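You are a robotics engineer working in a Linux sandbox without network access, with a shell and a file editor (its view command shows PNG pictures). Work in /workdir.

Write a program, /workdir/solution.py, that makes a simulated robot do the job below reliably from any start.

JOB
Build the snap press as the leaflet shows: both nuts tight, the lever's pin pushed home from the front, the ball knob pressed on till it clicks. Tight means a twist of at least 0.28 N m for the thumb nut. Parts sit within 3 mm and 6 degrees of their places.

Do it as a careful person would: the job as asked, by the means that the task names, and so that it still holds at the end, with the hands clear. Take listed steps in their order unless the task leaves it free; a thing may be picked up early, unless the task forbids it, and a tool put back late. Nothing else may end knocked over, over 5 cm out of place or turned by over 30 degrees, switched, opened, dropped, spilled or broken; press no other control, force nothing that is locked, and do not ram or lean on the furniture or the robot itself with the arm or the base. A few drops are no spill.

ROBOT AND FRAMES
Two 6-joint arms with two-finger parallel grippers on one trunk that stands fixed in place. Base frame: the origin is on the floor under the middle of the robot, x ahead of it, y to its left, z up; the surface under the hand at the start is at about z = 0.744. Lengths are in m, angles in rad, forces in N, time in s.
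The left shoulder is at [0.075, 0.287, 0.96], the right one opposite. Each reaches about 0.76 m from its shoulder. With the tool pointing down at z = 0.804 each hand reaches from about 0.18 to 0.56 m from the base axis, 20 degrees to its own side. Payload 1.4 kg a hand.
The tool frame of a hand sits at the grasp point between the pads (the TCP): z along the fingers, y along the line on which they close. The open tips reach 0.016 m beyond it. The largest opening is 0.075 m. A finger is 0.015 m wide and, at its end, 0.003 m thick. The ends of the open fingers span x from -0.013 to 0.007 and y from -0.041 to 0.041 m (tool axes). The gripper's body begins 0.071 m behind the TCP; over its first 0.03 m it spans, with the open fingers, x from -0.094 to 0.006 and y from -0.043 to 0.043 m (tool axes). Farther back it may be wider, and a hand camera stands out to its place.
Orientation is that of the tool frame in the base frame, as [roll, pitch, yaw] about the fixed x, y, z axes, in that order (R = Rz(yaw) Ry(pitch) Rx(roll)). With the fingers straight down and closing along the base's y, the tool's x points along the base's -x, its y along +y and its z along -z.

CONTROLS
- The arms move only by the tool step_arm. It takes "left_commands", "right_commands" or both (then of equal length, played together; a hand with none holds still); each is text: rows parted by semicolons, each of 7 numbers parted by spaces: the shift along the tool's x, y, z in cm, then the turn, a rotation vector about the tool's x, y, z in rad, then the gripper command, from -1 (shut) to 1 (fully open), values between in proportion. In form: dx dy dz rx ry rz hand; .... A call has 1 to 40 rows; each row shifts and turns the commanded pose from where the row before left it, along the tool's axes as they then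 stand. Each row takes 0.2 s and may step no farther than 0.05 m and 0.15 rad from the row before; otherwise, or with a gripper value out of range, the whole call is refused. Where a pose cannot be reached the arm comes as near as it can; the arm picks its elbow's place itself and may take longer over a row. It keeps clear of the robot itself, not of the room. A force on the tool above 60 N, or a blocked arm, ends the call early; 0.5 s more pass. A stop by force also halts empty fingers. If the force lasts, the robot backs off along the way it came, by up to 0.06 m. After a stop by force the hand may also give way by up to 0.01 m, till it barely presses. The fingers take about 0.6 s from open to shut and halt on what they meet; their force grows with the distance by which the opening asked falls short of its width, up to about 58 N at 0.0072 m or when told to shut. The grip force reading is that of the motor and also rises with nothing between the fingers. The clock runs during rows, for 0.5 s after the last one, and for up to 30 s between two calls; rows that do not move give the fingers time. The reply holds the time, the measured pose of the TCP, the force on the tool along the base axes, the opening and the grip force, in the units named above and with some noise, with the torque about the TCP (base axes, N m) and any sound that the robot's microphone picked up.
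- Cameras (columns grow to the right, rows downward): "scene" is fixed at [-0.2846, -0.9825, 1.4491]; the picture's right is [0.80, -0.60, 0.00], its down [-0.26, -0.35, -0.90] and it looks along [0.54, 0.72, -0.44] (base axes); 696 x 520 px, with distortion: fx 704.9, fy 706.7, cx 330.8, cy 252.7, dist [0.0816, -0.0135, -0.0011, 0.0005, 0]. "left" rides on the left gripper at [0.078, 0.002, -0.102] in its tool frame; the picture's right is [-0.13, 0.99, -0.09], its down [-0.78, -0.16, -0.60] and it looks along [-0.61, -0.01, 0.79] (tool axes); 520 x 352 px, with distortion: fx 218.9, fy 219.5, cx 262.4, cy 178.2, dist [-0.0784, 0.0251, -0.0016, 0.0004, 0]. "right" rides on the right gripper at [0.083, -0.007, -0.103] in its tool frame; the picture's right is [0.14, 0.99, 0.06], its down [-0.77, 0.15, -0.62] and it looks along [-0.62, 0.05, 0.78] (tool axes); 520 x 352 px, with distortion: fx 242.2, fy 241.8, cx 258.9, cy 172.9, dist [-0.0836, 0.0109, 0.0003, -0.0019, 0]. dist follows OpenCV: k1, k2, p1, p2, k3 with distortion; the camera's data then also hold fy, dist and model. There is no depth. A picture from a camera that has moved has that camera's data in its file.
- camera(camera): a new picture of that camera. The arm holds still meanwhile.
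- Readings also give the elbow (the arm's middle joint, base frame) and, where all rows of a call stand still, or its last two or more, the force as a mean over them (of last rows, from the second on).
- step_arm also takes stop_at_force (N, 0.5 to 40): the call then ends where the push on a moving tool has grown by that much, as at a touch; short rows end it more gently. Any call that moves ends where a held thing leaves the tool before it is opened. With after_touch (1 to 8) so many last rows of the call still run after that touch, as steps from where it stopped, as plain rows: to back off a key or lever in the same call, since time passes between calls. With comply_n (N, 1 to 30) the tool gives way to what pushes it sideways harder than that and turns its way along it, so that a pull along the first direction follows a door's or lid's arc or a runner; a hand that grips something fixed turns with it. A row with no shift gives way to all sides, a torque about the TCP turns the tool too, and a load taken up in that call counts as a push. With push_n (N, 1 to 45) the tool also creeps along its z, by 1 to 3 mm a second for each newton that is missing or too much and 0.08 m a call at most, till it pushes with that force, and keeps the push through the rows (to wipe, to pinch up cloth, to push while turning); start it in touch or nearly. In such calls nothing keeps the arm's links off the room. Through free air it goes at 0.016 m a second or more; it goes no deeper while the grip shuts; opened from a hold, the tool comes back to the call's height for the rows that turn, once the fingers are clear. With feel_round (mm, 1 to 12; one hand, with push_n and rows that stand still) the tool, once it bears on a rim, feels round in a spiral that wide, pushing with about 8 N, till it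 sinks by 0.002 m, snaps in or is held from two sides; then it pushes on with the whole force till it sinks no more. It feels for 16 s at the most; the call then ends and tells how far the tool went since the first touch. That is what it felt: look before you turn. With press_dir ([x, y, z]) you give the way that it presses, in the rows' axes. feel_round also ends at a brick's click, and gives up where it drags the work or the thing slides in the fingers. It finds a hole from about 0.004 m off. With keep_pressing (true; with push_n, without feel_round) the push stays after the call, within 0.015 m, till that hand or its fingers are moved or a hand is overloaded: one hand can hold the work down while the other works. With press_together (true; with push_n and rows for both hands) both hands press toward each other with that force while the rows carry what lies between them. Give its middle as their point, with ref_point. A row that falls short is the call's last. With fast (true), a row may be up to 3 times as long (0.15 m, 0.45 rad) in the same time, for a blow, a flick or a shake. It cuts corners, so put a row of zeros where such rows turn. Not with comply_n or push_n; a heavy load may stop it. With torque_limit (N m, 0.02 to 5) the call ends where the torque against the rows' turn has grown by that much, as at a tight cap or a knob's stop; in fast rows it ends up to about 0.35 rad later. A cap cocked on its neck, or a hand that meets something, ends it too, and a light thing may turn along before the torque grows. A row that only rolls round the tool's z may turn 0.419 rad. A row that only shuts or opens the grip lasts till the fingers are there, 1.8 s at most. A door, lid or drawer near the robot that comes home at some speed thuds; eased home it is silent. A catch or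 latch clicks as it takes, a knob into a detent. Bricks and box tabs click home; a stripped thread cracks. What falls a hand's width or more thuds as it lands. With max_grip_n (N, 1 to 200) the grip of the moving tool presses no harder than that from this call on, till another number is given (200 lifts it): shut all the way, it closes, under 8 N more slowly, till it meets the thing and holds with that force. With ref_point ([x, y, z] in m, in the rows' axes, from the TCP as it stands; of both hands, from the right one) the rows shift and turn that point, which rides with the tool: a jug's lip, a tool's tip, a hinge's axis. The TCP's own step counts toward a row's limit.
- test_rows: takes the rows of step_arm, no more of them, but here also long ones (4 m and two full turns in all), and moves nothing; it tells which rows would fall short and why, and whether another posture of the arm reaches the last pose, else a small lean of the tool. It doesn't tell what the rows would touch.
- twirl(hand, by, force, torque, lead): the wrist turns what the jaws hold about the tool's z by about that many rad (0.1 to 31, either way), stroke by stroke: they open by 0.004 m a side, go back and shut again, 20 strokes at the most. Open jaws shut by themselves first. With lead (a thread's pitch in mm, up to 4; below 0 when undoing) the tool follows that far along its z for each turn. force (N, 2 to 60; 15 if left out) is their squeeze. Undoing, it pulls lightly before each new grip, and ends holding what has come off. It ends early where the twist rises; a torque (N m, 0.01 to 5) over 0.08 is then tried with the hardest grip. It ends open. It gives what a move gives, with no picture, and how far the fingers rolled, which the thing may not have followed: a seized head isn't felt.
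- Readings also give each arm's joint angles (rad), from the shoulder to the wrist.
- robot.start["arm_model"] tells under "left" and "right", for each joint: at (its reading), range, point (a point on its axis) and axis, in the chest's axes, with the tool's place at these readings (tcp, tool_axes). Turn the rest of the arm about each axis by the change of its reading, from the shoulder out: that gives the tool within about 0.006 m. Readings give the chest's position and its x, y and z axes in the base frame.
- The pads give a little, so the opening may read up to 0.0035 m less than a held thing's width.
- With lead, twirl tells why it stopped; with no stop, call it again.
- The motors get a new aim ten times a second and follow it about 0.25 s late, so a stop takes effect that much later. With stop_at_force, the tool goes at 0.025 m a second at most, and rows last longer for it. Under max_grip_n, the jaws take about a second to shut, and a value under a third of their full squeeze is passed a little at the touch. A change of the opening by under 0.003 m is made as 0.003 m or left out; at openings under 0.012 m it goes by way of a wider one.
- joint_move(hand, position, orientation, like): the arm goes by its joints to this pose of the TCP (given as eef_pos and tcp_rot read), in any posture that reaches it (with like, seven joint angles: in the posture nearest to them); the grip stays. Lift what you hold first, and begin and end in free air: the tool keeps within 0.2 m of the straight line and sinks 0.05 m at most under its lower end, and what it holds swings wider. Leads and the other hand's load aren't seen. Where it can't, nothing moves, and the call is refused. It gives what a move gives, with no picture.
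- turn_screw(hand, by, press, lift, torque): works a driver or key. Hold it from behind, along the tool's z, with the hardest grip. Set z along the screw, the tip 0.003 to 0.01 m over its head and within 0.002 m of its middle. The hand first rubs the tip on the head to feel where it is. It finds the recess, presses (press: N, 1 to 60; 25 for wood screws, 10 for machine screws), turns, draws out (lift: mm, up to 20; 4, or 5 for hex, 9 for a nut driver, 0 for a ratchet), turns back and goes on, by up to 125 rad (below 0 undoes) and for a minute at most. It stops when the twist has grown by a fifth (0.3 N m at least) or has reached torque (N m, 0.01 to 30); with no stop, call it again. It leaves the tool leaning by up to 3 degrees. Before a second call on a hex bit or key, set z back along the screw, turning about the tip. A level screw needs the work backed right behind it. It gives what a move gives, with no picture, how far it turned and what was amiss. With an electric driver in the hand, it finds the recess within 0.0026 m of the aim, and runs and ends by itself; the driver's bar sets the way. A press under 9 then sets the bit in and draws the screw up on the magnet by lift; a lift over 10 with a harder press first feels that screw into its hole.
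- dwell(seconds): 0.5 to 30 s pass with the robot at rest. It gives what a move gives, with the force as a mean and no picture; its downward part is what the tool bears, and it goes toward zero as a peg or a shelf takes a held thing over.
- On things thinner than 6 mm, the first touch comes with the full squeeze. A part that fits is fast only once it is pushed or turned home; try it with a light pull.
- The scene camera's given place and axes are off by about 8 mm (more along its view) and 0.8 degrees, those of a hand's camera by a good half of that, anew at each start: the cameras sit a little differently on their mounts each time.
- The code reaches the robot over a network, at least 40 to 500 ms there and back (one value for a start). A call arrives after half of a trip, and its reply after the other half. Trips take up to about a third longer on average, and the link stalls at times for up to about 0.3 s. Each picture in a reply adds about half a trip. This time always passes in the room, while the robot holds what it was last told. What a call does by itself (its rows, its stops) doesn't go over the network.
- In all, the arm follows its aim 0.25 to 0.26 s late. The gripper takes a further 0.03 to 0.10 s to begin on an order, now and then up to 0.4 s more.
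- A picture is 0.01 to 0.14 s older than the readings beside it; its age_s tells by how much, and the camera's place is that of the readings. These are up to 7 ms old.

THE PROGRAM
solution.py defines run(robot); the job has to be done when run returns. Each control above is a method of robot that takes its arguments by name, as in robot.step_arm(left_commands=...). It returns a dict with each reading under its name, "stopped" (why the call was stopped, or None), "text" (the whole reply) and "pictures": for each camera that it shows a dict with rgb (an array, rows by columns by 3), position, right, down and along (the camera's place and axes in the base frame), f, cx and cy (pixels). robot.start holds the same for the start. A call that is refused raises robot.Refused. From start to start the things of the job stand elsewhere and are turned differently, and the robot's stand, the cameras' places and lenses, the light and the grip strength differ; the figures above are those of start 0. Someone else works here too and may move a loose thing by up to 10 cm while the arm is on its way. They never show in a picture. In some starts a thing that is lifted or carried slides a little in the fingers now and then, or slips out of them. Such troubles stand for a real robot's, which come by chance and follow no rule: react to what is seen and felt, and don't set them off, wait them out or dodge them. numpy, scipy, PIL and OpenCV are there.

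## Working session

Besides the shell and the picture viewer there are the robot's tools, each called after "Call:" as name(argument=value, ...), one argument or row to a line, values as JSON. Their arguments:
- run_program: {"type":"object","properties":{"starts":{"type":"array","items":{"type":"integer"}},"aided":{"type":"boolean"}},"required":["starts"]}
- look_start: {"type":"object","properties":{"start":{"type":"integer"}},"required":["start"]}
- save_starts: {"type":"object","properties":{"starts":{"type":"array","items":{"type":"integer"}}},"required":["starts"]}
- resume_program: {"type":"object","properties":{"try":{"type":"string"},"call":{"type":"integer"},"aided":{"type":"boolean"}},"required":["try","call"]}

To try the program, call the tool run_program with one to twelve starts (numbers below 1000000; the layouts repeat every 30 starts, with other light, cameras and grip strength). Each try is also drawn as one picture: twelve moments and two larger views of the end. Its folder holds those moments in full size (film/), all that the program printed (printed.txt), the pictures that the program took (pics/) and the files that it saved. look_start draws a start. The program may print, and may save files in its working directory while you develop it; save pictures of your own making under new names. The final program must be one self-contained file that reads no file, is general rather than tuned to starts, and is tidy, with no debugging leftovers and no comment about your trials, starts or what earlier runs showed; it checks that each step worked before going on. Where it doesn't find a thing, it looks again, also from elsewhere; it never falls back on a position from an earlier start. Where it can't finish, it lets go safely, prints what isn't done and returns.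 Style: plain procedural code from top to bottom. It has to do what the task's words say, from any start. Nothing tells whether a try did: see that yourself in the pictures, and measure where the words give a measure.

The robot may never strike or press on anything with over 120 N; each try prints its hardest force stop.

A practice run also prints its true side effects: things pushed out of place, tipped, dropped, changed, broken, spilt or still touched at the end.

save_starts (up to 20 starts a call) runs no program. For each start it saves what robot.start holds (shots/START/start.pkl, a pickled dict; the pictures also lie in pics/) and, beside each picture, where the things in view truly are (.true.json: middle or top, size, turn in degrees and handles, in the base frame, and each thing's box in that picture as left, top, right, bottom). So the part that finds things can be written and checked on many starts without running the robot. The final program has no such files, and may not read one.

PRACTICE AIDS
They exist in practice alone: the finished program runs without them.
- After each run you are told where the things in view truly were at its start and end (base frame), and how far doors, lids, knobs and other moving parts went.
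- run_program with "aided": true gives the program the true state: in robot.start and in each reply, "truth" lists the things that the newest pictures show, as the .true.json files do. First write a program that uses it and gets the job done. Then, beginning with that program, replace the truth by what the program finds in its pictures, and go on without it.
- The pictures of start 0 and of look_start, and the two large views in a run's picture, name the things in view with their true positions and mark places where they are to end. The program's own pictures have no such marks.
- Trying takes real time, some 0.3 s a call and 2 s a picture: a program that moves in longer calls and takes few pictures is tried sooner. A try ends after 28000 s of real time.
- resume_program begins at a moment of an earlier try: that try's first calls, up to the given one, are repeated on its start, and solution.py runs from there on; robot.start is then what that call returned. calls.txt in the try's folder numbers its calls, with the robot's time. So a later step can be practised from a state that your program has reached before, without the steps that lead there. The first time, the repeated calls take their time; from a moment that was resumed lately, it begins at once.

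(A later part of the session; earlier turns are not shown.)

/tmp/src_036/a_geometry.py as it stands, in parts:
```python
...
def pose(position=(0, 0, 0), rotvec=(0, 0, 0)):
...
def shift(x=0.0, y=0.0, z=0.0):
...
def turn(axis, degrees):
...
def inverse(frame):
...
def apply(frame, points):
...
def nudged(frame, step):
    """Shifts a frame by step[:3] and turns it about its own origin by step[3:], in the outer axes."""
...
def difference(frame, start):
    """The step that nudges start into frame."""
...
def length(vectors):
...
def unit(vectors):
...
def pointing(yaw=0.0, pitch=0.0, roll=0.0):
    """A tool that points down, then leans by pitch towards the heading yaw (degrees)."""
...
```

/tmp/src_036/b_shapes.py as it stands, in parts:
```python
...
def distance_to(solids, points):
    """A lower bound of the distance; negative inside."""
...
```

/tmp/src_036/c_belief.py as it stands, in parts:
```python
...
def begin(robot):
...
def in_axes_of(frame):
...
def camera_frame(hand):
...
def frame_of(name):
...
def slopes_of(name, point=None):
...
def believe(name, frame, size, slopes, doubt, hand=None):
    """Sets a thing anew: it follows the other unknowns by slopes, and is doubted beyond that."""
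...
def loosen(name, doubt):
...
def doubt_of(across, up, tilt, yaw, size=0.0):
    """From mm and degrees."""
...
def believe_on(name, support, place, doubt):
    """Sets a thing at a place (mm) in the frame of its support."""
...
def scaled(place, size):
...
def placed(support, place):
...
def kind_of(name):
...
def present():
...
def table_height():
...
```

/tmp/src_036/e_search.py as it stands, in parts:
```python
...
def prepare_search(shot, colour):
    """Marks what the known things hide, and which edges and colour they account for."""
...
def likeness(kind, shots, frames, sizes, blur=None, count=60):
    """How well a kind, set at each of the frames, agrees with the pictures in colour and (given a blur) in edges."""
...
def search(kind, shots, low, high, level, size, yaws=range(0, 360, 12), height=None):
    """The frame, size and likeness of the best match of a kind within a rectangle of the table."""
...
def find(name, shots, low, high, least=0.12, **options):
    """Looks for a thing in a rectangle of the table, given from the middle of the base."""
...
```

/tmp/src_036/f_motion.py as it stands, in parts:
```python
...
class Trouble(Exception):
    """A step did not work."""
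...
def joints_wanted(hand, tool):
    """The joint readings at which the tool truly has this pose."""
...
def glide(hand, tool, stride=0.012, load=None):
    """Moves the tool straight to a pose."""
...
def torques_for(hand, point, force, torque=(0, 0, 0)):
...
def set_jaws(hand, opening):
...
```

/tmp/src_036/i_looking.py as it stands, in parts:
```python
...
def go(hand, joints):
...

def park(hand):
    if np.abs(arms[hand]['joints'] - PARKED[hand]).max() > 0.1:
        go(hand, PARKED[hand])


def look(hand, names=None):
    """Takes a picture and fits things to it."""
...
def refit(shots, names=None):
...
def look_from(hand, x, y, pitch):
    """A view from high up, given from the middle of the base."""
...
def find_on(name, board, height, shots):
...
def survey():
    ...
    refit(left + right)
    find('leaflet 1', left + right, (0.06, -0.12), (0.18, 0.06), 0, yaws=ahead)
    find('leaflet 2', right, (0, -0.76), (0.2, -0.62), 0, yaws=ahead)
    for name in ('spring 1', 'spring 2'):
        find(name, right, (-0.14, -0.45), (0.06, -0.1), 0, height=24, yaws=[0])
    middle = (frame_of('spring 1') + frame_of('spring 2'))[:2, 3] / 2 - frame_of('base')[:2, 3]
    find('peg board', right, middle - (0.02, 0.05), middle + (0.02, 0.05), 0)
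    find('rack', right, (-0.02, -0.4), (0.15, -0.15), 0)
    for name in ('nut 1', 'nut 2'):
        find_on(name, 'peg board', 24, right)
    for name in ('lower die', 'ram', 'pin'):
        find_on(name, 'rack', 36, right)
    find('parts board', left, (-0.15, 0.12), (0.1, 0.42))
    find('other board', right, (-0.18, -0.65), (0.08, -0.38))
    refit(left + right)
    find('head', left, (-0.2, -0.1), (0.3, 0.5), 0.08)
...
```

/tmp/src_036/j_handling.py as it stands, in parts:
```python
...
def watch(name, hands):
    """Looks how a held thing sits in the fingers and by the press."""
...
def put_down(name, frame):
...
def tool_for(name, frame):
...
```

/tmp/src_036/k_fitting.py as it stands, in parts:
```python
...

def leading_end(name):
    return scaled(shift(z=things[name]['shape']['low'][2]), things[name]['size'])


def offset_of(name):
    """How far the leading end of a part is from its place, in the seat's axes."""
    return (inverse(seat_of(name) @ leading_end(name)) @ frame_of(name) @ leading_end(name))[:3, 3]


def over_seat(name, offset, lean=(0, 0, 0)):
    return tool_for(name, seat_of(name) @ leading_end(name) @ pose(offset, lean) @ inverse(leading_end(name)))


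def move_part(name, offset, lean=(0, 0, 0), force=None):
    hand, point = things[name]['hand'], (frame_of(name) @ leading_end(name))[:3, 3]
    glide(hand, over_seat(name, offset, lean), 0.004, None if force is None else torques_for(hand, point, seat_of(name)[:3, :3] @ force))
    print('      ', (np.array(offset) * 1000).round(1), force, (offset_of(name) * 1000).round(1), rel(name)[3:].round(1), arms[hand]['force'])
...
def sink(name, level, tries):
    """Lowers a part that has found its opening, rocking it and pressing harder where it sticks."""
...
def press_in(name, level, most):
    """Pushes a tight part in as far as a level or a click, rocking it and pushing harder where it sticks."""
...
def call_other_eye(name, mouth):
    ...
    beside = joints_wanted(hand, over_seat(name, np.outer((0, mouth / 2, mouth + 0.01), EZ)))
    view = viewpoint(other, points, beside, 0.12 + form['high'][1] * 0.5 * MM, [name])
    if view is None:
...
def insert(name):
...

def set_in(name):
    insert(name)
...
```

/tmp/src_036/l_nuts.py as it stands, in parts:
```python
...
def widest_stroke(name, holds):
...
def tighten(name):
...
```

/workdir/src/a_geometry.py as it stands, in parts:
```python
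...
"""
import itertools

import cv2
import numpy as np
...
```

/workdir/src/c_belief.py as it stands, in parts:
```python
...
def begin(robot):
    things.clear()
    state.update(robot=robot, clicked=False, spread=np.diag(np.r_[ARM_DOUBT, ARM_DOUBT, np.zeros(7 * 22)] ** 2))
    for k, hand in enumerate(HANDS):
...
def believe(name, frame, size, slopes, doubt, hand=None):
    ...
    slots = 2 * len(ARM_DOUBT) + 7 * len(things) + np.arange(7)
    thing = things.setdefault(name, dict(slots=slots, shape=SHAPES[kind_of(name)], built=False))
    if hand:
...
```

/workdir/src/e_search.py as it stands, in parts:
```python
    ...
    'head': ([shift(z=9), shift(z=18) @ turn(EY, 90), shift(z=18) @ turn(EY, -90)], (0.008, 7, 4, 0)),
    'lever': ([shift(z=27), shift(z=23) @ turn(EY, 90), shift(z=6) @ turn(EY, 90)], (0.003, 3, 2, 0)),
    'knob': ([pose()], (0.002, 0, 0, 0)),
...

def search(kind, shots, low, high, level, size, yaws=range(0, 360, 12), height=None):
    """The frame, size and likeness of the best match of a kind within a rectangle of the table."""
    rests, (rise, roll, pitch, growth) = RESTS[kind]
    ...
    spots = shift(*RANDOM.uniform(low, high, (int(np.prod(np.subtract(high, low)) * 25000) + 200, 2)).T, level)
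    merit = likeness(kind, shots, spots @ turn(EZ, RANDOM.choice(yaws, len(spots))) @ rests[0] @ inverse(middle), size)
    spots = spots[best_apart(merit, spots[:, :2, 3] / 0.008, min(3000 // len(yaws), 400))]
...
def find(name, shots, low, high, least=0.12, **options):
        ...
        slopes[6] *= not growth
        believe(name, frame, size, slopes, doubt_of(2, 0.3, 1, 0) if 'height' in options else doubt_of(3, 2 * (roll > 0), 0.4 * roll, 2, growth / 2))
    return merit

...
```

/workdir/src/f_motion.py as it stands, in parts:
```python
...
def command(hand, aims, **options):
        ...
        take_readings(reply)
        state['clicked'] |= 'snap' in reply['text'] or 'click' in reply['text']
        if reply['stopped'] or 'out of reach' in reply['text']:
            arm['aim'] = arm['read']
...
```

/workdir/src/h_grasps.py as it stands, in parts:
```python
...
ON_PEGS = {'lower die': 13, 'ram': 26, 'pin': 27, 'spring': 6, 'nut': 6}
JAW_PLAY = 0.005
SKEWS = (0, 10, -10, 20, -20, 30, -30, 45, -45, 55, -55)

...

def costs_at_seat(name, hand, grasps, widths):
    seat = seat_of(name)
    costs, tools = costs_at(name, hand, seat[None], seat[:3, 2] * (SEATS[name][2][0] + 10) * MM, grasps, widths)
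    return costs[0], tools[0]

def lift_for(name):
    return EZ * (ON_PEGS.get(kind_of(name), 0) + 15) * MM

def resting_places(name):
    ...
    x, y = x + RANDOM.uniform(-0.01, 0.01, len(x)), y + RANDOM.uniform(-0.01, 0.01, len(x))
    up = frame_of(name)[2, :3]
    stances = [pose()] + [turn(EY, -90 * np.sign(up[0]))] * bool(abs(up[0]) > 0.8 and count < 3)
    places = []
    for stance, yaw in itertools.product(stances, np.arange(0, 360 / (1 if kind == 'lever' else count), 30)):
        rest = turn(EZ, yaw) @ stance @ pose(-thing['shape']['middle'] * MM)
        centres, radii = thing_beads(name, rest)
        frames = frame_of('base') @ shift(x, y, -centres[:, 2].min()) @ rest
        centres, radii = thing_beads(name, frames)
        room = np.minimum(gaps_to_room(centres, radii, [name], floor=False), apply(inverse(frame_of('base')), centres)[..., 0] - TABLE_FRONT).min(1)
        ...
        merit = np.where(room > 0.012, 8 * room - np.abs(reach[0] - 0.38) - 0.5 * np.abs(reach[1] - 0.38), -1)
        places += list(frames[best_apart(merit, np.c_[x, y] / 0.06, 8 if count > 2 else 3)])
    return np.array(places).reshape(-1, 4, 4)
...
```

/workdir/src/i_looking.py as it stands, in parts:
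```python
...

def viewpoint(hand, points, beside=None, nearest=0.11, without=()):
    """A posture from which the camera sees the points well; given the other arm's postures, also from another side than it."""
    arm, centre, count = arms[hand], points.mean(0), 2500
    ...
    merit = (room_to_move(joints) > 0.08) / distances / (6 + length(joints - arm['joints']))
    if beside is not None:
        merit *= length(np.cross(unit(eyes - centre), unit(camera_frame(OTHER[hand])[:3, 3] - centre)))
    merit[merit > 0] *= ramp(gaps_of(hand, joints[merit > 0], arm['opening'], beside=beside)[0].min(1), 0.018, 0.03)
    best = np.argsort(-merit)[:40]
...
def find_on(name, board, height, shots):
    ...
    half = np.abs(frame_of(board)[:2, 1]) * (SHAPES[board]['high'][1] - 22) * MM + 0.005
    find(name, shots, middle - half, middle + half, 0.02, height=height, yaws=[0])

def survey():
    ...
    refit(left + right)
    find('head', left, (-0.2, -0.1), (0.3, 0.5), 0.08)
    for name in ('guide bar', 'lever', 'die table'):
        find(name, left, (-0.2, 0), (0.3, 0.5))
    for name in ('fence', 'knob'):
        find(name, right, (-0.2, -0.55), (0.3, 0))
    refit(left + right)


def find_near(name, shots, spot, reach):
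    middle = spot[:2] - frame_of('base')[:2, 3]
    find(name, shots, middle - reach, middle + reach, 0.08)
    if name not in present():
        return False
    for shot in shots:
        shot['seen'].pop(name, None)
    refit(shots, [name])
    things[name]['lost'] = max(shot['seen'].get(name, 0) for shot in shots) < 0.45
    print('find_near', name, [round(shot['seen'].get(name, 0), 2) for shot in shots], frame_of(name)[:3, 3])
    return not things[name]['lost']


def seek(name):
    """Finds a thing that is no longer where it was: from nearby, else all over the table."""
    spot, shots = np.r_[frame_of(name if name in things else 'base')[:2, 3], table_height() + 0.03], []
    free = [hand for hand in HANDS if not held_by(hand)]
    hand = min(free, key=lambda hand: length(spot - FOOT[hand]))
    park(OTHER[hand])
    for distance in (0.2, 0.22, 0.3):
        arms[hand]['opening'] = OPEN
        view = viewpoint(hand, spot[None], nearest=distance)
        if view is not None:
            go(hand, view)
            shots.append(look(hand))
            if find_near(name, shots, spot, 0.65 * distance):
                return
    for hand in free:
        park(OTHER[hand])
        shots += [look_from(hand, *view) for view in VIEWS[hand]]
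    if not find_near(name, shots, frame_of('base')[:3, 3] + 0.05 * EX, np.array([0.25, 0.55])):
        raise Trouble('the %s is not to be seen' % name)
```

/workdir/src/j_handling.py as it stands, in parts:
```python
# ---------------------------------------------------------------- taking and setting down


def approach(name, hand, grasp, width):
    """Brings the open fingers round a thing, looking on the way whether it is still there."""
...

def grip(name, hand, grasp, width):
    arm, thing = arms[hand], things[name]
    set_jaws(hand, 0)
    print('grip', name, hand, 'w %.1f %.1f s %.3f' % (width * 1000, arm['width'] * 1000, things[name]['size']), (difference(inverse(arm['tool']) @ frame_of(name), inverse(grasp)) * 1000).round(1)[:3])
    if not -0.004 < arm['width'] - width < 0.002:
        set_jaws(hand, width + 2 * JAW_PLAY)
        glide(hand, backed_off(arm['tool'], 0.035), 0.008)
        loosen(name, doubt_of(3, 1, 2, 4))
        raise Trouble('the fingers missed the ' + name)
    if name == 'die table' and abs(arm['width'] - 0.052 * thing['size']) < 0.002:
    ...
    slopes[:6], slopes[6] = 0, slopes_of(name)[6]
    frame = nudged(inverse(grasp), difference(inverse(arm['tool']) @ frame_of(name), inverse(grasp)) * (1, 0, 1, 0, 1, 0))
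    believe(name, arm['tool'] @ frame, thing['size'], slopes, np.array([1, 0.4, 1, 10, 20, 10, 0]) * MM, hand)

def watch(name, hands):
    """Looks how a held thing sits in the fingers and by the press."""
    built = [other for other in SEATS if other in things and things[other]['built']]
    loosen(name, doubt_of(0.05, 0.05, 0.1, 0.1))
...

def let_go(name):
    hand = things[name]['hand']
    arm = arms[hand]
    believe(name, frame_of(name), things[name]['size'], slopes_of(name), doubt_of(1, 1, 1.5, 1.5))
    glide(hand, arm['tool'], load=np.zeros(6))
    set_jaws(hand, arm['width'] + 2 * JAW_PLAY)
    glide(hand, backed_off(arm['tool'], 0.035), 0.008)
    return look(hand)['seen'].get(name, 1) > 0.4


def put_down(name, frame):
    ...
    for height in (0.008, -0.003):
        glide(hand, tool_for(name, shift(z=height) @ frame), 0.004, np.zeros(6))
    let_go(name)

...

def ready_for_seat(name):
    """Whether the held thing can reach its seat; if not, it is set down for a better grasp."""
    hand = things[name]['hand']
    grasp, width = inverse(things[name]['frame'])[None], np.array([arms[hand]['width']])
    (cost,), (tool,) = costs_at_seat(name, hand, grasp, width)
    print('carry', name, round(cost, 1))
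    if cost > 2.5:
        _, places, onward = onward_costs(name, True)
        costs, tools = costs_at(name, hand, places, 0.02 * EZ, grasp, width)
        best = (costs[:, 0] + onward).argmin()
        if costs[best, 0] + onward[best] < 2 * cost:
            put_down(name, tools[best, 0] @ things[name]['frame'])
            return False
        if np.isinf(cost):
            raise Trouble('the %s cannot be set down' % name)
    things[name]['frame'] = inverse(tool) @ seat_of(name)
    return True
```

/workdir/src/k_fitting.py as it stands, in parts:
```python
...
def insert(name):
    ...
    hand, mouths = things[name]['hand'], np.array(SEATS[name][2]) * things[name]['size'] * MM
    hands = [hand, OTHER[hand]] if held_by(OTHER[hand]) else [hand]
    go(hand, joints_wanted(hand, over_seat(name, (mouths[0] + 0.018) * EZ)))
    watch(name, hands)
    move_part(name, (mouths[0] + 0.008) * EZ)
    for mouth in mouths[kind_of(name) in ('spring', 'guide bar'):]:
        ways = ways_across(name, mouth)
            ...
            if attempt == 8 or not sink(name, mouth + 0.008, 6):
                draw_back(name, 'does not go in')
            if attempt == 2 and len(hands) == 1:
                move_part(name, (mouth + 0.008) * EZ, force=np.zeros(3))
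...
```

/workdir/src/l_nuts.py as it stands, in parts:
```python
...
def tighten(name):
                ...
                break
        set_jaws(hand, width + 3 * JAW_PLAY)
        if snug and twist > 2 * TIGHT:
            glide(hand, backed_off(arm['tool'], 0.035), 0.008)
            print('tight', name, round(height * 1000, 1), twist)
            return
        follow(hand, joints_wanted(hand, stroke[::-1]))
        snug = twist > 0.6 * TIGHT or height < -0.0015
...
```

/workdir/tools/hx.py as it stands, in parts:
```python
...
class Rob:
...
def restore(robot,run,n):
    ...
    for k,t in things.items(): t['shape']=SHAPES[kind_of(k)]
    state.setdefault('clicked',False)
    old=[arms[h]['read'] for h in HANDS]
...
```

```bash
cd /workdir/tools; python - <<'E'
from ed import *
import re
f='/workdir/src/d_vision.py'; s=open(f).read(); s=re.sub(r'def colour_share.*?(?=def fit_fingers)','',s,flags=re.S); open(f,'w').write(s)
# ---- search
sub("'lever': ([shift(z=27), shift(z=23) @ turn(EY, 90), shift(z=6) @ turn(EY, 90)]","'lever': ([shift(z=27), shift(z=9), shift(z=23) @ turn(EY, 90), shift(z=6) @ turn(EY, 90)]")
sub("yaws=range(0, 360, 12), height=None):\n    \"\"\"The frame, size and likeness of the best match of a kind within a rectangle of the table.\"\"\"",
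    "yaws=range(0, 360, 12), height=None, tumbled=False):\n    \"\"\"The frame, size and likeness of the best match of a kind in a rectangle. Tumbled, it may lie aslant on other things.\"\"\"")
sub("""    merit = likeness(kind, shots, spots @ turn(EZ, RANDOM.choice""","""    if tumbled:
        tops = depth_behind(spots[0, :3, 3] + 20 * EZ, spots[:, :3, 3], all_bodies(('leaflet 1', 'leaflet 2')))
        spots, rise, roll, pitch = spots @ shift(z=tops * RANDOM.choice((0.5, 1), len(tops))), 0.008, 15, 15
    merit = likeness(kind, shots, spots @ turn(EZ, RANDOM.choice""")
sub("""        believe(name, frame, size, slopes, doubt_of(2, 0.3, 1, 0) if 'height' in options else doubt_of(3, 2 * (roll > 0), 0.4 * roll, 2, growth / 2))
""","""        doubt = doubt_of(2, 0.3, 1, 0) if 'height' in options else doubt_of(3, 2 * (roll > 0), 0.4 * roll, 2, growth / 2)
        believe(name, frame, size, slopes, doubt_of(3, 3, 5, 5) if options.get('tumbled') else doubt)
""")
# ---- looking
sub("""def viewpoint(hand, points, beside=None, nearest=0.11, without=()):
    \"\"\"A posture from which the camera sees the points well; given the other arm's postures, also from another side than it.\"\"\"""",
"""def viewpoint(hand, points, nearest, unlike=(), beside=None, without=()):
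    \"\"\"A posture from which the camera sees the points well, and from another side than the cameras in unlike.\"\"\"""")
sub("""    if beside is not None:
        merit *= length(np.cross(unit(eyes - centre), unit(camera_frame(OTHER[hand])[:3, 3] - centre)))
""","""    for camera in unlike:
        merit *= length(np.cross(unit(eyes - centre), unit(camera[:3, 3] - centre)))
""")
sub("view = viewpoint(other, points, beside, 0.12 + form['high'][1] * 0.5 * MM, [name])","view = viewpoint(other, points, 0.12 + form['high'][1] * 0.5 * MM, [camera_frame(hand)], beside, [name])")
func('''
def find_near(name, shots, spot, reach):
    """Keeps the best of several searches round a spot."""
    middle, found = spot[:2] - frame_of('base')[:2, 3], []
    for tumbled in (False, False, True, True, True):
        merit = find(name, shots, middle - reach, middle + reach, -1, tumbled=tumbled)
        found.append((merit * (1 - 0.1 * tumbled), dict(things[name]), state['spread'].copy()))
    merit, thing, state['spread'] = max(found, key=lambda entry: entry[0])
    things[name].update(thing, lost=merit < 0.08)
    print('find_near', name, [round(entry[0], 2) for entry in found], frame_of(name)[:3, 3], frame_of(name)[2, :3])
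    return name in present() and confirm(name, shots)
''')
sub("def find_near(",'''def confirm(name, shots):
    """Whether the pictures show a thing where it is believed to be; if not, it counts as lost."""
    for shot in shots:
        shot['seen'].pop(name, None)
    refit(shots, [name])
    shares = [shot['seen'][name] for shot in shots if name in shot['seen']]
    things[name]['lost'] = not shares or max(shares) + np.mean(shares) < 0.88
    print('confirm', name, np.round(shares, 2), rel(name).round(1))
    return not things[name]['lost']


def find_in_seat(name, shots):
    """Looks whether a part is in its seat or on the way down to it."""
    support, place, mouths = SEATS[name]
    places = place @ shift(z=np.arange(-1, mouths[0], 0.5))
    things[name]['lost'] = True
    for shot in shots:
        prepare_search(shot, things[name]['shape']['colour'])
    merit = likeness(kind_of(name), shots, placed(support, places), things[name]['size'], 1.3, 300)
    believe_on(name, support, places[merit.argmax()], np.abs(in_axes_of(place).T @ doubt_of(0.5, 1.5, 2, 1)))
    return confirm(name, shots)


def find_near(''')
func('''
def seek(name):
    """Finds a part that is not where it was thought to be: from nearby, else all over the table."""
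    spot, shots = np.r_[frame_of(name)[:2, 3], table_height() + 0.03], []
    free = sorted((hand for hand in HANDS if not held_by(hand)), key=lambda hand: length(spot - FOOT[hand]))
    at_seat = length((frame_of(name) - seat_of(name))[:2, 3]) < 0.04 and things[SEATS[name][0]]['built']
    park(OTHER[free[0]])
    for distance in (0.18, 0.2, 0.25, 0.3):
        arms[free[0]]['opening'] = OPEN
        view = viewpoint(free[0], (seat_of(name)[:3, 3] if at_seat else spot)[None], distance, [shot['camera'] for shot in shots[-2:]])
        if view is not None:
            go(free[0], view)
            shots.append(look(free[0]))
            if len(shots) > 1 and (at_seat and find_in_seat(name, shots) or find_near(name, shots, spot, 0.65 * distance)):
                return
    for hand in free:
        park(OTHER[hand])
        shots += [look_from(hand, *view) for view in VIEWS[hand]]
        if find_near(name, shots[-5:], frame_of('base')[:3, 3] + (0.05, 0.8 * FOOT[hand][1], 0), np.array([0.25, 0.33])):
            return
    things[name]['frame'] = pose(spot)
    raise Trouble('the %s is not to be seen' % name)
''')
sub("""    find('head', left, (-0.2, -0.1), (0.3, 0.5), 0.08)
    for name in ('guide bar', 'lever', 'die table'):
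        find(name, left, (-0.2, 0), (0.3, 0.5))
    for name in ('fence', 'knob'):
        find(name, right, (-0.2, -0.55), (0.3, 0))
    refit(left + right)
""","""    for name in ('head', 'guide bar', 'lever', 'die table'):
        find(name, left, (-0.2, -0.1 * (name == 'head')), (0.3, 0.5), -1)
        confirm(name, left)
    for name in ('fence', 'knob'):
        find(name, right, (-0.2, -0.55), (0.3, 0), -1)
        confirm(name, right)
""")
sub("find(name, shots, middle - half, middle + half, 0.02, height=height, yaws=[0])","find(name, shots, middle - half, middle + half, -1, height=height, yaws=[0])")
sub("shape=SHAPES[kind_of(name)], built=False)","shape=SHAPES[kind_of(name)], built=name == 'base')")
# ---- grasps
sub("""    costs, tools = costs_at(name, hand, seat[None], seat[:3, 2] * (SEATS[name][2][0] + 10) * MM, grasps, widths)
    return costs[0], tools[0]""","""    costs, tools = costs_at(name, hand, seat[None], seat[:3, 2] * (SEATS[name][2][0] + 10) * MM, grasps, widths)
    return costs[0] + (0 if HINGE_HANDS.get(name, hand) == hand else np.inf), tools[0]""")
sub("JAW_PLAY = 0.005\n","HINGE_HANDS = {'lever': 'left', 'pin': 'right'}\nJAW_PLAY = 0.005\n")
sub('''def leading_end(name):
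    return scaled(shift(z=things[name]['shape']['low'][2]), things[name]['size'])


def offset_of(name):
    """How far the leading end of a part is from its place, in the seat's axes."""
    return (inverse(seat_of(name) @ leading_end(name)) @ frame_of(name) @ leading_end(name))[:3, 3]


''','')
sub("def costs_at_seat(",'''def leading_end(name):
    return scaled(shift(z=things[name]['shape']['low'][2]), things[name]['size'])


def offset_of(name):
    """How far the leading end of a part is from its place, in the seat's axes."""
    return (inverse(seat_of(name) @ leading_end(name)) @ frame_of(name) @ leading_end(name))[:3, 3]


def is_engaged(name):
    """Whether a part has entered the opening that leads to its seat."""
    offset = offset_of(name)
    return length(offset[:2]) < 0.008 and -0.01 < offset[2] < SEATS[name][2][0] * MM and frame_of(name)[:3, 2] @ seat_of(name)[:3, 2] > 0.95


def costs_at_seat(''')
sub("""    return EZ * (ON_PEGS.get(kind_of(name), 0) + 15) * MM""","""    return EZ * (ON_PEGS.get(kind_of(name), 0) + 15) * MM * (not is_engaged(name))""")
sub("""    up = frame_of(name)[2, :3]
    stances = [pose()] + [turn(EY, -90 * np.sign(up[0]))] * bool(abs(up[0]) > 0.8 and count < 3)
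    places = []
    for stance, yaw in itertools.product(stances, np.arange(0, 360 / (1 if kind == 'lever' else count), 30)):
        rest = turn(EZ, yaw) @ stance @ pose(-thing['shape']['middle'] * MM)
        centres, radii = thing_beads(name, rest)
        frames = frame_of('base') @ shift(x, y, -centres[:, 2].min()) @ rest
""","""    up, yaws = frame_of(name)[2, :3], turn(EZ, np.arange(0, 360, 30))
    if kind in NEVER_STAND:
        stances = list(yaws @ turn(EX, NEVER_STAND[kind]))
    else:
        stances = list(yaws[:12 if kind == 'lever' else -(-12 // count)])
        stances += list(yaws @ turn(EY, -90 * np.sign(up[0]))) * bool(abs(up[0]) > 0.8 and count < 3)
    places = []
    for rest in np.array(stances) @ pose(-thing['shape']['middle'] * MM):
        frames = frame_of('base') @ shift(x, y, -thing_beads(name, rest)[0][:, 2].min()) @ rest
""")
sub("8 if count > 2 else 3)])","8 if len(stances) == 1 else 3)])")
sub("HINGE_HANDS = ","NEVER_STAND = {'lower die': 68, 'ram': 94, 'pin': 90}\nHINGE_HANDS = ")
# ---- handling
func('''
def approach(name, hand, grasp, opening):
    """Brings the fingers to a thing, looking on the way whether it is still there."""
    arm = arms[hand]
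    park(OTHER[hand])
    for distance, wider, least in ((0.09, 0.02, 0.4), (0.035, 0, 0.35), (0.005, 0, 0.25)):
        arm['opening'] = min(opening + wider, OPEN)
        tool = backed_off(frame_of(name) @ grasp, distance)
        if distance > 0.01:
            go(hand, within_reach(joints_wanted(hand, tool)) if distance > 0.05 else joints_wanted(hand, tool))
        else:
            glide(hand, backed_off(tool, 0.017), 0.006)
            glide(hand, tool, 0.006)
        if look(hand)['seen'].get(name, 1) <= least:
            things[name]['lost'] = True
            glide(hand, backed_off(arm['tool'], max(0.035 - distance, 0)), 0.008)
            raise Trouble('the %s is not where it was' % name)
    for _ in range(3):
        if length((frame_of(name) @ grasp - arm['tool'])[:3, 3]) > 0.002:
            glide(hand, frame_of(name) @ grasp, 0.003)
''')
sub("def grip(name, hand, grasp, width):\n    arm, thing = arms[hand], things[name]\n",'''def withdraw(hand, opening):
    set_jaws(hand, opening)
    glide(hand, backed_off(arms[hand]['tool'], 0.035), 0.008)


def grip(name, hold):
    hand, grasp, width = hold['hand'], hold['grasp'], hold['width']
    arm, thing = arms[hand], things[name]
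''')
sub("""        set_jaws(hand, width + 2 * JAW_PLAY)
        glide(hand, backed_off(arm['tool'], 0.035), 0.008)
        loosen(name, doubt_of(3, 1, 2, 4))
""","""        withdraw(hand, hold['opening'])
        thing['lost'] = True
""")
sub("(difference(inverse(arm['tool']) @ frame_of(name), inverse(grasp)) * 1000).round(1)[:3])","((frame_of(name) @ hold['entry'] - arm['tool'])[:3, 3] * 1000).round(1))")
sub("""    frame = nudged(inverse(grasp), difference(inverse(arm['tool']) @ frame_of(name), inverse(grasp)) * (1, 0, 1, 0, 1, 0))
    believe(name, arm['tool'] @ frame, thing['size'],""","""    miss = difference(inverse(arm['tool']) @ frame_of(name) @ hold['entry'], pose()) * (1, 0, 1, 0, 1, 0)
    believe(name, arm['tool'] @ nudged(pose(), miss) @ inverse(grasp), thing['size'],""")
func('''
def pick_up(name, hold):
    hand = hold['hand']
    print('pick', name, hand, round(hold['cost'], 1), 'skew %.0f' % (length(difference(hold['entry'], hold['grasp'])[3:]) / DEG))
    if np.isinf(hold['cost']):
        raise Trouble('no grasp reaches the ' + name)
    approach(name, hand, hold['entry'], hold['opening'])
    lift = lift_for(name)
    grip(name, hold)
    glide(hand, pose(lift) @ arms[hand]['tool'], 0.005, np.zeros(6))
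    watch(name, [hand])
''')
func('''
def let_go(name):
    """Opens the hand and draws it back; gives its picture from there."""
    hand = things[name]['hand']
    believe(name, frame_of(name), things[name]['size'], slopes_of(name), doubt_of(1, 1, 1.5, 1.5))
    glide(hand, arms[hand]['tool'], load=np.zeros(6))
    withdraw(hand, arms[hand]['width'] + 2 * JAW_PLAY)
    return look(hand, [other for other in present() if other != name])
''')
sub("""        glide(hand, tool_for(name, shift(z=height) @ frame), 0.004, np.zeros(6))
    let_go(name)""","""        glide(hand, tool_for(name, shift(z=height) @ frame), 0.004, np.zeros(6))
    confirm(name, [let_go(name)])""")
func('''
def ready_for_seat(name):
    """Whether the held thing can reach its seat; if not, it is set down for a better grasp."""
    hand = things[name]['hand']
    (cost,), (tool,) = costs_at_seat(name, hand, inverse(things[name]['frame'])[None], np.array([arms[hand]['width']]))
    print('carry', name, round(cost, 1))
    if cost > 2.5 and set_aside(name, 2 * cost):
        return False
    things[name]['frame'] = inverse(tool) @ seat_of(name)
    return True


def draw_near(name):
    """Draws a part that no grasp reaches towards the robot, with the shut fingertips in one of its holes."""
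    frame, count = frame_of(name), 4000
    hand = min(HANDS, key=lambda hand: length(frame[:3, 3] - FOOT[hand]))
    outward = unit((frame[:3, 3] - FOOT[hand]) * (1, 1, 0))
    yaws, pitches, rolls, swerves, spans = RANDOM.uniform((-50, 15, -100, -70, 0.02), (50, 70, 100, 70, 0.08), (count, 5)).T
    holes = apply(frame, np.array(DRAWN_BY[name]) * things[name]['size'] * MM)
    tools = pointing(np.arctan2(outward[1], outward[0]) / DEG + yaws, pitches, rolls)
    tools = pose(RANDOM.choice(holes, count)) @ tools @ shift(-0.005 * np.cos(rolls * DEG), 0, -0.016)
    pulls = apply(turn(EZ, swerves), -outward[None])[:, 0] * spans[:, None]
    costs = cost_of(name, hand, tools, np.zeros(count), pulls) + np.abs(rolls) / 100 + 40 * pulls @ outward
    costs += 100 * np.abs(pulls @ frame[:3, 0]) * (name == 'fence')
    room = [gaps_to_room(*thing_beads(name, pose(pulls * part) @ frame), [name], floor=False).min(1) for part in (0, 0.5, 1)]
    costs[np.minimum(*room[1:]) < np.minimum(room[0], 0.008)] = np.inf
    best = costs.argmin()
    print('draw', name, round(costs[best], 1), np.round([yaws[best], pitches[best], rolls[best]]), (pulls[best] * 1000).round())
    if np.isfinite(costs[best]):
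        approach(name, hand, inverse(frame) @ shift(z=0.006) @ tools[best], 0)
        start = frame_of(name) @ inverse(frame) @ tools[best]
        for part in (0, 0.5, 1):
            glide(hand, pose(part * pulls[best]) @ start, 0.004, torques_for(hand, start[:3, 3], -2.5 * EZ))
        glide(hand, shift(z=0.03) @ arms[hand]['tool'], 0.006, np.zeros(6))
        things[name].update(frame=pose(pulls[best]) @ frame, lost=True)


def gap_between(name, frames, other):
    (centres, radii), size = thing_beads(name, frames), things[other]['size'] * MM
    return (distance_to(things[other]['shape']['solids'], apply(inverse(frame_of(other)), centres) / size) * size - radii).min()


def clear_around(name, margin):
    """Sets aside the parts that lie on the base, or nearer than a margin to the way by which a part is lifted."""
    for other in SEATS:
        if other != name and other in present() and not things[other]['built'] and not things[other]['hand'] and not is_engaged(other):
            lifted = shift(z=np.arange(4, 21, 4) * MM) @ frame_of(name)
            on_base = gap_between(other, shift(z=-0.005) @ frame_of(other), 'base') < -0.0015
            if on_base or gap_between(name, lifted, other) < margin and kind_of(other) not in ON_PEGS:
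                pick_up(other, hold_for(other, aside=True))
                set_aside(other)


def hold_for(name, aside=False):
    """Finds a good hold on a part; failing that, looks closer, makes room round the part and draws it nearer."""
    for remedy in range(6):
        if things[name]['lost'] or remedy == 1:
            seek(name)
        if not aside and not is_engaged(name):
            clear_around(name, 0.04 if remedy == 2 else -0.001)
        hold = choose_grasp(name, aside)
        if hold['cost'] < (8 if remedy < 4 and name in DRAWN_BY else 30):
            break
        if 2 <= remedy < 5 and name in DRAWN_BY:
            draw_near(name)
    return hold


def take(name):
    """Gets a part into a hand in such a way that it can go to its seat."""
    for _ in range(5):
        if not things[name]['hand']:
            pick_up(name, hold_for(name))
        if is_engaged(name) or ready_for_seat(name):
            return
    raise Trouble('the %s does not come to hand' % name)
''')
sub("def ready_for_seat(",'''def set_aside(name, limit=np.inf):
    """Sets a held part down where it is best taken up again, unless that costs more than a limit."""
    hand = things[name]['hand']
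    _, places, onward = onward_costs(name, True)
    costs, tools = costs_at(name, hand, places, 0.02 * EZ, inverse(things[name]['frame'])[None], np.array([arms[hand]['width']]))
    costs = costs[:, 0] + np.minimum(onward, 100)
    print('aside', name, round(costs.min(), 1))
    if costs.min() < limit:
        put_down(name, tools[costs.argmin(), 0] @ things[name]['frame'])
    elif np.isinf(limit):
        put_down(name, things[name]['taken from'])
    return not things[name]['hand']


def ready_for_seat(''')
sub("    lift = lift_for(name)\n","    lift, things[name]['taken from'] = lift_for(name), frame_of(name)\n")
sub("# ---------------------------------------------------------------- taking and setting down\n","# ---------------------------------------------------------------- taking and setting down\n\nDRAWN_BY = {'die table': [(0, 0, 10)], 'fence': [(0, 28, 27), (0, -28, 27)]}\n")
sub("[other for other in SEATS if other in things and things[other]['built']]","[other for other in SEATS if things[other]['built']]")
f='/workdir/src/k_fitting.py'; s=open(f).read(); s=s[:s.index('def set_in')]; open(f,'w').write(s)
E
cat ../runs/034_start18/solution.py ../runs/035_start18/solution.py ../runs/036_start18/solution.py | grep -v "^import\|^from"; ./lg.sh 035_start18 | tail -42 | cut -c1-100
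```

```text
def run(robot):
    restore(robot,'031_start18',657)
    try:
        take('pin'); save('pin held'); take('lever'); save('lever held')
        insert('lever'); sink('lever',0,4); save('lever in')
        h=things['pin']['hand']; go(h,joints_wanted(h,over_seat('pin',.045*EZ))); watch('pin',HANDS); watch('lever',HANDS); say(rel('lever'),rel('pin')); save('both')
    except Exception:
        import traceback; say(traceback.format_exc()[-900:])
def run(robot):
    restore(robot,'034_start18',697)
    try:
        for k in range(6):
            move_part('lever',(0,0,0),force=np.zeros(3)); watch('lever',['left']); print(rel('lever'))
            if length(offset_of('lever')[1:])<.0005: break
        insert('pin'); save('pin in')
        watch('lever',HANDS); print(rel('lever'))
        print(sink('pin',0,5)); watch('lever',HANDS); print(rel('lever')); watch('pin',HANDS); print(rel('pin')); save('sunk')
        for push in (4,8,12,16,20,25,30):
            o=offset_of('pin'); move_part('pin',(0,0,o[2]-.001),force=-push*EZ)
            if 'click' in state['readings']['text']: break
        move_part('pin',offset_of('pin'),force=np.zeros(3)); watch('pin',HANDS); print(rel('pin')); save('pushed')
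    except Exception:
        import traceback; say(traceback.format_exc()[-900:])
def run(robot):
    restore(robot,'035_start18',813)
    try:
        let_go('pin'); let_go('lever')
        for name in('pin','lever'): print(rel(name)); things[name]['built']=True
        save('knob'); take('knob'); save('knob held')
        insert('knob'); save('knob on')
        press_in('knob',-.01,40); print(state['readings']['text'][-300:],[k for k in state['readings'] if not k.startswith(('left','right'))])
        print(let_go('knob'),rel('knob'),rel('lever')); save('end')
    except Exception:
        import traceback; say(traceback.format_exc()[-900:])
 [1 0.6 19.8] [0 0 0] [-1.5 -0.4 21.3] [0.2 0.3 0.5] [-0.5 -0.4 0.8]
entered pin 4
CHECKPOINT 781 pin in t=1351
 look 782 l he76 nu64 le58
 look 783 r ba61 ra63 he61 nu88 nu87 le52
[-0.62 0.12 0.21 -0.51 0.41 -0.12]
 [-1 0.6 7.2] [0 0 0] [-2.9 -0.1 15.6] [0 0.1 1] [-10.2 -0.7 2.4]
 [-1 0.6 0.6] [0 0 0] [-3.1 -0.8 14.5] [0.1 -0.1 1.6] [-16 -0.4 5.8]
 [-1 0.6 0] [-0.2 0.27 -1.5] [-2.2 -1.1 13.9] [-0.6 0.6 1.3] [-15.4 -0.8 4]
 [-1 0.6 0] [0 0 0] [-1 -1.9 13.9] [-0.8 0.1 1.9] [-19.4 0.1 5.8]
 [-1 0.6 0] [-0.2 0.27 -1.5] [-3 -0.6 13.8] [-0.6 0.4 1.3] [-18.9 -0.9 8.1]
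 [-1 0.6 0] [0.07 -0.7 -3] [-0.9 -3.1 13.2] [-1 -2.1 3.6] [-23.9 -0.1 7.7]
 [-1 0.6 0] [0.73 0.9 -4.5] [-0.1 -1.4 5.2] [1 2 -1.7] [-10.7 -0.7 1.4]
 [-1 0.6 0] [0 0 0] [-0.1 0.4 6] [-0.1 -0.2 0.5] [-8.6 -1.7 4.3]
 [-1 0.6 0] [-0.2 0.27 -1.5] [-0.2 -0.2 5.2] [-0.7 0.4 0.1] [-8.9 0.1 1.4]
 [-1 0.6 0] [0.07 -0.7 -3] [0.7 -0.5 5.6] [-0.3 -2.5 1.8] [-12 0.7 5.2]
 [-1 0.6 0] [0.73 0.9 -4.5] [0.7 -0.7 3.3] [1.1 1.6 -2.6] [-9 0 1.5]
 [-1 0.6 0] [0 0 0] [1 1 4.4] [-0.3 -0.3 -0] [-6.2 -0.6 2.9]
 [-1 0.6 0] [-0.2 0.27 -1.5] [0.6 0.5 3.7] [-0.7 0.2 -0.2] [-7.2 -1.4 1.9]
 [-1 0.6 0] [0.07 -0.7 -3] [1.3 -0.3 4] [-0.1 -2.3 1.4] [-8.2 0.9 4]
 [-1 0.6 0] [0.73 0.9 -4.5] [1.6 -0.3 2.8] [1.1 1.6 -2.7] [-5.4 0.7 -0.1]
 [-1 0.6 0] [-1.1 -0.2 -6] [1.3 -0.8 2.7] [-3.5 -0.6 3.8] [-8.5 -1.2 4.2]
False
 look 800 l he66 nu65! le62
 look 801 r ba56 ra69 he64 nu88 nu89 le62
[-0.01 0.06 0.04 -0.48 -0.4 -0.56]
 look 802 l he70 nu62 pi57
 look 803 r ba58 ra68 he64 nu84 nu88! pi52
[-1.13 0.39 7.32 -3.24 -1.11 3.8]
CHECKPOINT 803 sunk t=1377
 [0 0 6.4] [-0 -0 -4] [-0.1 -1.9 7.2] [-0.6 -0.4 0.6] [-5.2 1.3 -0.4]
 [0 0 6.2] [-0 -0 -8] [0.5 -2.8 6.4] [-0.6 -0.1 0.4] [-7.4 3.1 -0.9]
 [0 0 5.4] [-0 -0 -12] [0.7 -3.8 3.9] [-0.9 -0.2 -0] [-9.5 0.3 -0.6]
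 [0 0 2.9] [-0 -0 -16] [0.8 -3.9 -0.9] [-1.2 -0.3 -0.5] [-13.5 -0.2 -0.6]
 [0 0 -1.9] [-0 -0 -20] [0.7 -4.8 -2] [-1.1 -0.4 0.1] [-22.9 0.4 1.8]
 [0 0 -3] [-0 -0 -25] [1.2 -5.8 -2.8] [-1.2 -0.4 0.2] [-22.8 1.5 0.3]
 [0 0 -3.8] [-0 -0 -30] [0.8 -6.5 -3.5] [-1.5 -0.4 0.3] [-32.8 0.2 3.7]
 [0.8 -6.5 -3.5] [0 0 0] [-0.1 -1.5 0.7] [0.5 0.1 0.1] [-2 2.1 -1.1]
 look 812 l he69 nu62 pi63!
 look 813 r ba57 ra63 he63 nu87 nu87! pi46
[0.08 -0.26 0.87 0.99 -2.14 0.02]
CHECKPOINT 813 pushed t=1390
```

```bash
cd /workdir/tools; ./lg.sh 036_start18 330 | tail -7; python - <<'E'
from ed import *
sub("        state['clicked'] |= 'snap' in reply['text'] or 'click' in reply['text']\n","""        if 'knob' in held_by(hand) and re.search('heard:.*(snap|click)', reply['text']):
            things['knob']['fast'] = True
""")
sub("import itertools\n","import itertools\nimport re\n")
sub("state.update(robot=robot, clicked=False, ","state.update(robot=robot, ")
sub("built=name == 'base')","built=name == 'base', fast=False)")
sub("state['clicked']","things[name]['fast']",2)
func('''
def park(hand):
    if np.abs(arms[hand]['joints'] - PARKED[hand]).max() > 0.1 and not any(map(is_engaged, held_by(hand))):
        go(hand, PARKED[hand])
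''')
import re
f='/workdir/src/i_looking.py'; s=open(f).read()
s=re.sub(r'def find_on.*?(?=def survey)','''def home_of(name):
    """Where to search for a part that stands in the rack or on the peg board."""
    board, height = ('peg board', 24) if kind_of(name) in ('spring', 'nut') else ('rack', 36)
    middle = frame_of(board)[:2, 3] - frame_of('base')[:2, 3]
    half = np.abs(frame_of(board)[:2, 1]) * (SHAPES[board]['high'][1] - 22) * MM + 0.005
    return dict(low=middle - half, high=middle + half, height=height, yaws=[0])


''',s,flags=re.S); open(f,'w').write(s)
sub("""    for name in ('nut 1', 'nut 2'):
        find_on(name, 'peg board', 24, right)
    for name in ('lower die', 'ram', 'pin'):
        find_on(name, 'rack', 36, right)
    find('parts board', left, (-0.15, 0.12), (0.1, 0.42))
    find('other board', right, (-0.18, -0.65), (0.08, -0.38))
""","""    for name in ('nut 1', 'nut 2', 'lower die', 'ram', 'pin'):
        find(name, right, **home_of(name))
    find('parts board', left, (-0.15, 0.12), (0.1, 0.42))
    find('other board', right, (-0.18, -0.65), (0.08, -0.38))
""")
sub(", 0, yaws=ahead)",", yaws=ahead)",2); sub("(0.06, -0.1), 0, height","(0.06, -0.1), height"); sub("middle + (0.02, 0.05), 0)","middle + (0.02, 0.05))"); sub("(0.15, -0.15), 0)","(0.15, -0.15))")
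sub("(0.3, 0.5), -1)","(0.3, 0.5))"); sub("(0.3, 0), -1)","(0.3, 0))")
func('''
def find(name, shots, low, high, **options):
    """Sets a thing at its best match in a rectangle, given from the middle of the base; gives the likeness."""
    base, kind = things['base'], kind_of(name)
    if name in things:
        things[name]['lost'] = True
    for shot in shots:
        prepare_search(shot, SHAPES[kind]['colour'])
    middle = base['frame'][:2, 3]
    _, roll, _, growth = RESTS[kind][1]
    frame, size, merit = search(kind, shots, middle + low, middle + high, table_height(), 0.98 if growth else base['size'], **options)
    slopes = slopes_of('base', frame[:3, 3])
    slopes[6] *= not growth
    doubt = doubt_of(2, 0.3, 1, 0) if 'height' in options else doubt_of(3, 2 * (roll > 0), 0.4 * roll, 2, growth / 2)
    believe(name, frame, size, slopes, doubt_of(3, 3, 5, 5) if options.get('tumbled') else doubt)
    return merit
''')
func('''
def find_near(name, shots, spot, reach):
    """Keeps the best of several searches round a spot."""
    middle, found = spot[:2] - frame_of('base')[:2, 3], []
    searches = [dict(low=middle - reach, high=middle + reach, tumbled=k > 1) for k in range(5)]
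    for options in searches + [home_of(name)] * (kind_of(name) in ON_PEGS):
        merit = find(name, shots, **options) * (0.9 if options.get('tumbled') else 1)
        found.append((merit * stands_free(name), dict(things[name]), state['spread'].copy()))
    merit, thing, state['spread'] = max(found, key=lambda entry: entry[0])
    things[name].update(thing, lost=merit < 0.07)
    print('find_near', name, np.round([entry[0] for entry in found], 2), frame_of(name)[:3, 3], frame_of(name)[2, :3])
    return name in present() and confirm(name, shots)
''')
sub("def confirm(name, shots):",'''def stands_free(name):
    points = apply(frame_of(name), things[name]['shape']['inside'] * things[name]['size'] * MM)
    return np.mean(gaps_to_room(points, 0, [name, 'parts board']) > 0) > 0.6


def confirm(name, shots):''')
sub("not shares or max(shares) + np.mean(shares) < 0.88","not shares or max(shares) + np.mean(shares) < 0.88 or not (is_engaged(name) or stands_free(name))")
sub("""    raise Trouble('the %s is not to be seen' % name)
""","")
sub("""            seek(name)
        if not aside""","""            seek(name)
        if things[name]['lost']:
            raise Trouble('the %s is not to be seen' % name)
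        if not aside""")
sub("""    hands = [hand, OTHER[hand]] if held_by(OTHER[hand]) else [hand]
    go(hand, joints_wanted(hand, over_seat(name, (mouths[0] + 0.018) * EZ)))
    watch(name, hands)
    move_part(name, (mouths[0] + 0.008) * EZ)
""","""    hands = [hand, OTHER[hand]] if name == 'pin' else [hand]
    if not is_engaged(name):
        go(hand, joints_wanted(hand, over_seat(name, (mouths[0] + 0.018) * EZ)))
        watch(name, hands)
        move_part(name, (mouths[0] + 0.008) * EZ)
""")
sub("                draw_back(name, 'does not go in')\n","                draw_back(name)\n                raise Trouble('the %s does not go in' % name)\n")
func('''
def draw_back(name):
    move_part(name, (SEATS[name][2][0] + 20) * MM * EZ, force=EZ)
''')
sub("""        set_jaws(hand, width + 3 * JAW_PLAY)
        if snug and twist > 2 * TIGHT:
            glide(hand, backed_off(arm['tool'], 0.035), 0.008)
            print('tight', name, round(height * 1000, 1), twist)
            return
""","""        if snug and twist > 2 * TIGHT:
            things[name]['fast'] = True
            break
        set_jaws(hand, width + 3 * JAW_PLAY)
""")
sub("""    set_jaws(hand, width + 3 * JAW_PLAY)
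    glide(hand, backed_off(arm['tool'], 0.035), 0.008)
    raise Trouble('the %s does not get tight' % name)
""","""    withdraw(hand, width + 3 * JAW_PLAY)
    find_in_seat(name, [look(hand, ['base', 'head'])])
""")
open('/workdir/src/m_job.py','w').write('''# ---------------------------------------------------------------- the job


def set_in(name):
    take(name)
    insert(name)
    if not sink(name, 0, 8) and offset_of(name)[2] > 0.004:
        draw_back(name)
        raise Trouble('the %s sticks' % name)
    move_part(name, offset_of(name) - 0.002 * EZ, force=-2 * EZ)
    find_in_seat(name, [let_go(name)])


def screw_on(name):
    if things[name]['hand'] or things[name]['lost'] or not is_engaged(name):
        take(name)
        hand = things[name]['hand']
        _, tools = widest_stroke(name, [(hand, inverse(things[name]['frame']), arms[hand]['width'])])
        things[name]['frame'] = inverse(tools[max(len(tools) // 2 - 2, 0)])
        insert(name)
        if not find_in_seat(name, [let_go(name)]):
            raise Trouble('the %s is not to be seen on its stud' % name)
    tighten(name)


def bring_to_place(name, hands, axes):
    """Moves a held part, looking after each move, till it is at its place along some axes of its seat."""
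    aim = np.zeros(3)
    for _ in range(8):
        move_part(name, aim, force=np.zeros(3))
        watch(name, hands)
        miss = offset_of(name) * axes
        print('   place', name, rel(name).round(1))
        if length(miss) < 0.0006:
            break
        aim -= 0.4 * np.clip(miss, -0.002, 0.002)


def hinge(lever, pin):
    """One hand holds the lever in the clevis while the other pushes the pin home."""
    take(pin)
    if not (is_engaged(lever) and is_engaged(pin) and offset_of(pin)[2] < 0.015):
        if is_engaged(pin):
            draw_back(pin)
        take(lever)
        insert(lever)
        sink(lever, 0, 4)
        go(things[pin]['hand'], joints_wanted(things[pin]['hand'], over_seat(pin, 0.045 * EZ)))
        bring_to_place(lever, HANDS, (0, 1, 1))
        insert(pin)
    for most in (28, 44):
        press_in(pin, -0.01, most)
        move_part(pin, offset_of(pin) * EZ, force=np.zeros(3))
        watch(pin, HANDS)
        print('   pressed', rel(pin).round(1))
        if offset_of(pin)[2] > 0.015:
            raise Trouble('the pin does not pass the lever')
        if offset_of(pin)[2] < 0.0005:
            break
    shots = [let_go(name) for name in (pin, lever) if things[name]['hand']]
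    find_in_seat(pin, shots)
    find_in_seat(lever, shots)


def press_on(name):
    """Presses the knob on till it clicks, and leaves the lever in the middle of its sideways play."""
    take(name)
    insert(name)
    press_in(name, -0.012, 44)
    move_part(name, offset_of(name) * EZ, force=np.zeros(3))
    believe_on('lever', *SEATS['lever'][:2], np.zeros(7))
    things['lever']['built'] = False
    bring_to_place(name, [things[name]['hand']], EX)
    things['lever']['built'] = True
    find_in_seat(name, [let_go(name)])


def is_done(name):
    thing = things[name]
    seated = not thing['lost'] and not thing['hand'] and is_engaged(name) and offset_of(name)[2] < (0.003 if name == 'head' else 0.002)
    return seated and (thing['fast'] or kind_of(name) not in ('nut', 'knob'))


def carry_out(step, *names):
    """Repeats a step till its parts are seen in their seats."""
    for _ in range(9):
        try:
            for other in SEATS:
                if things[other]['hand'] and other not in names:
                    set_aside(other)
                if things[other]['lost']:
                    seek(other)
            if all(map(is_done, names)):
                for name in names:
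                    print('DONE', name, rel(name).round(1))
                    things[name]['built'] = True
                return
            step(*names)
        except Trouble as trouble:
            print('Trying again:', trouble)
    raise Trouble('the %s cannot be fitted' % names[-1])


def stand_clear(hand):
    try:
        for name in held_by(hand):
            if is_engaged(name):
                let_go(name)
            else:
                set_aside(name)
        park(hand)
    except (Trouble, state['robot'].Refused) as trouble:
        print('The %s hand is not clear: %s' % (hand, trouble))


STEPS = [(set_in, name) for name in list(SEATS)[:8]] + [(screw_on, 'nut 1'), (screw_on, 'nut 2'), (hinge, 'lever', 'pin'), (press_on, 'knob')]


def run(robot):
    begin(robot)
    try:
        survey()
        for step in STEPS:
            carry_out(*step)
        print('The press is built.')
    except (Trouble, robot.Refused) as trouble:
        print('Stopped:', trouble)
        print('Not fitted:', ', '.join(name for name in SEATS if not things.get(name, {}).get('built')))
    if 'base' in things:
        stand_clear('right')
        stand_clear('left')
''')
E
cat > driver.py <<'E'
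import sys; sys.path.insert(0,'/workdir/tools')
from hx import *
def run(robot):
    begin(Rob(robot)); work(None,99)
E
cat >> hx.py <<'E'
def work(first,last):
    t0=time.time()
    try:
        if first is None: survey()
        for k,step in list(enumerate(STEPS))[first:last]:
            save('%d %s'%(k,step[-1])); carry_out(*step)
        if last>=len(STEPS): say('BUILT'); print('BUILT'); stand_clear('right'); stand_clear('left')
    except Trouble as e: say(e); print('STOPPED',e)
    except Exception:
        import traceback; say(traceback.format_exc()[-300:]); print('CRASH',traceback.format_exc())
    save('end'); say(round(time.time()-t0))
E
cat > resume.sh <<'E'
#!/bin/bash
# resume.sh RUN CALL FROM TO : writes a dev solution.py that goes on from a checkpoint with STEPS[FROM:TO]
cat > /workdir/solution.py <<F
import sys; sys.path.insert(0,'/workdir/tools')
from hx import *
def run(robot):
    restore(robot,'$1',$2); work($3,$4)
F
E
sed -i "s/    state.setdefault('clicked',False)/    [t.setdefault('fast',False) for t in things.values()]; things['base']['built']=True/" hx.py
```

```text
right_elbow: [0.1, -0.3, 1.2]
left joints allow a turn about the tool's z of: [3.84, -0.1]
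chest position: [-0.0, 0.0, 0.96]
chest axes: [[1.0, 0.0, 0.0], [0.0, 1.0, -0.0], [0.0, 0.0, 1.0]] ['stopped', 'text', 'time', 'chest position', 'chest axes', 'pictures']
 look 869 l ba69 pe88 nu70 pi76 he66 gu52 le59 di73 fe76 kn72
True [3.7 0.01 0.08 0.94 -0.83 -1.25] [0.33 0.17 0.07 -1.64 0.37 0.01]
CHECKPOINT 869 end t=1478
```

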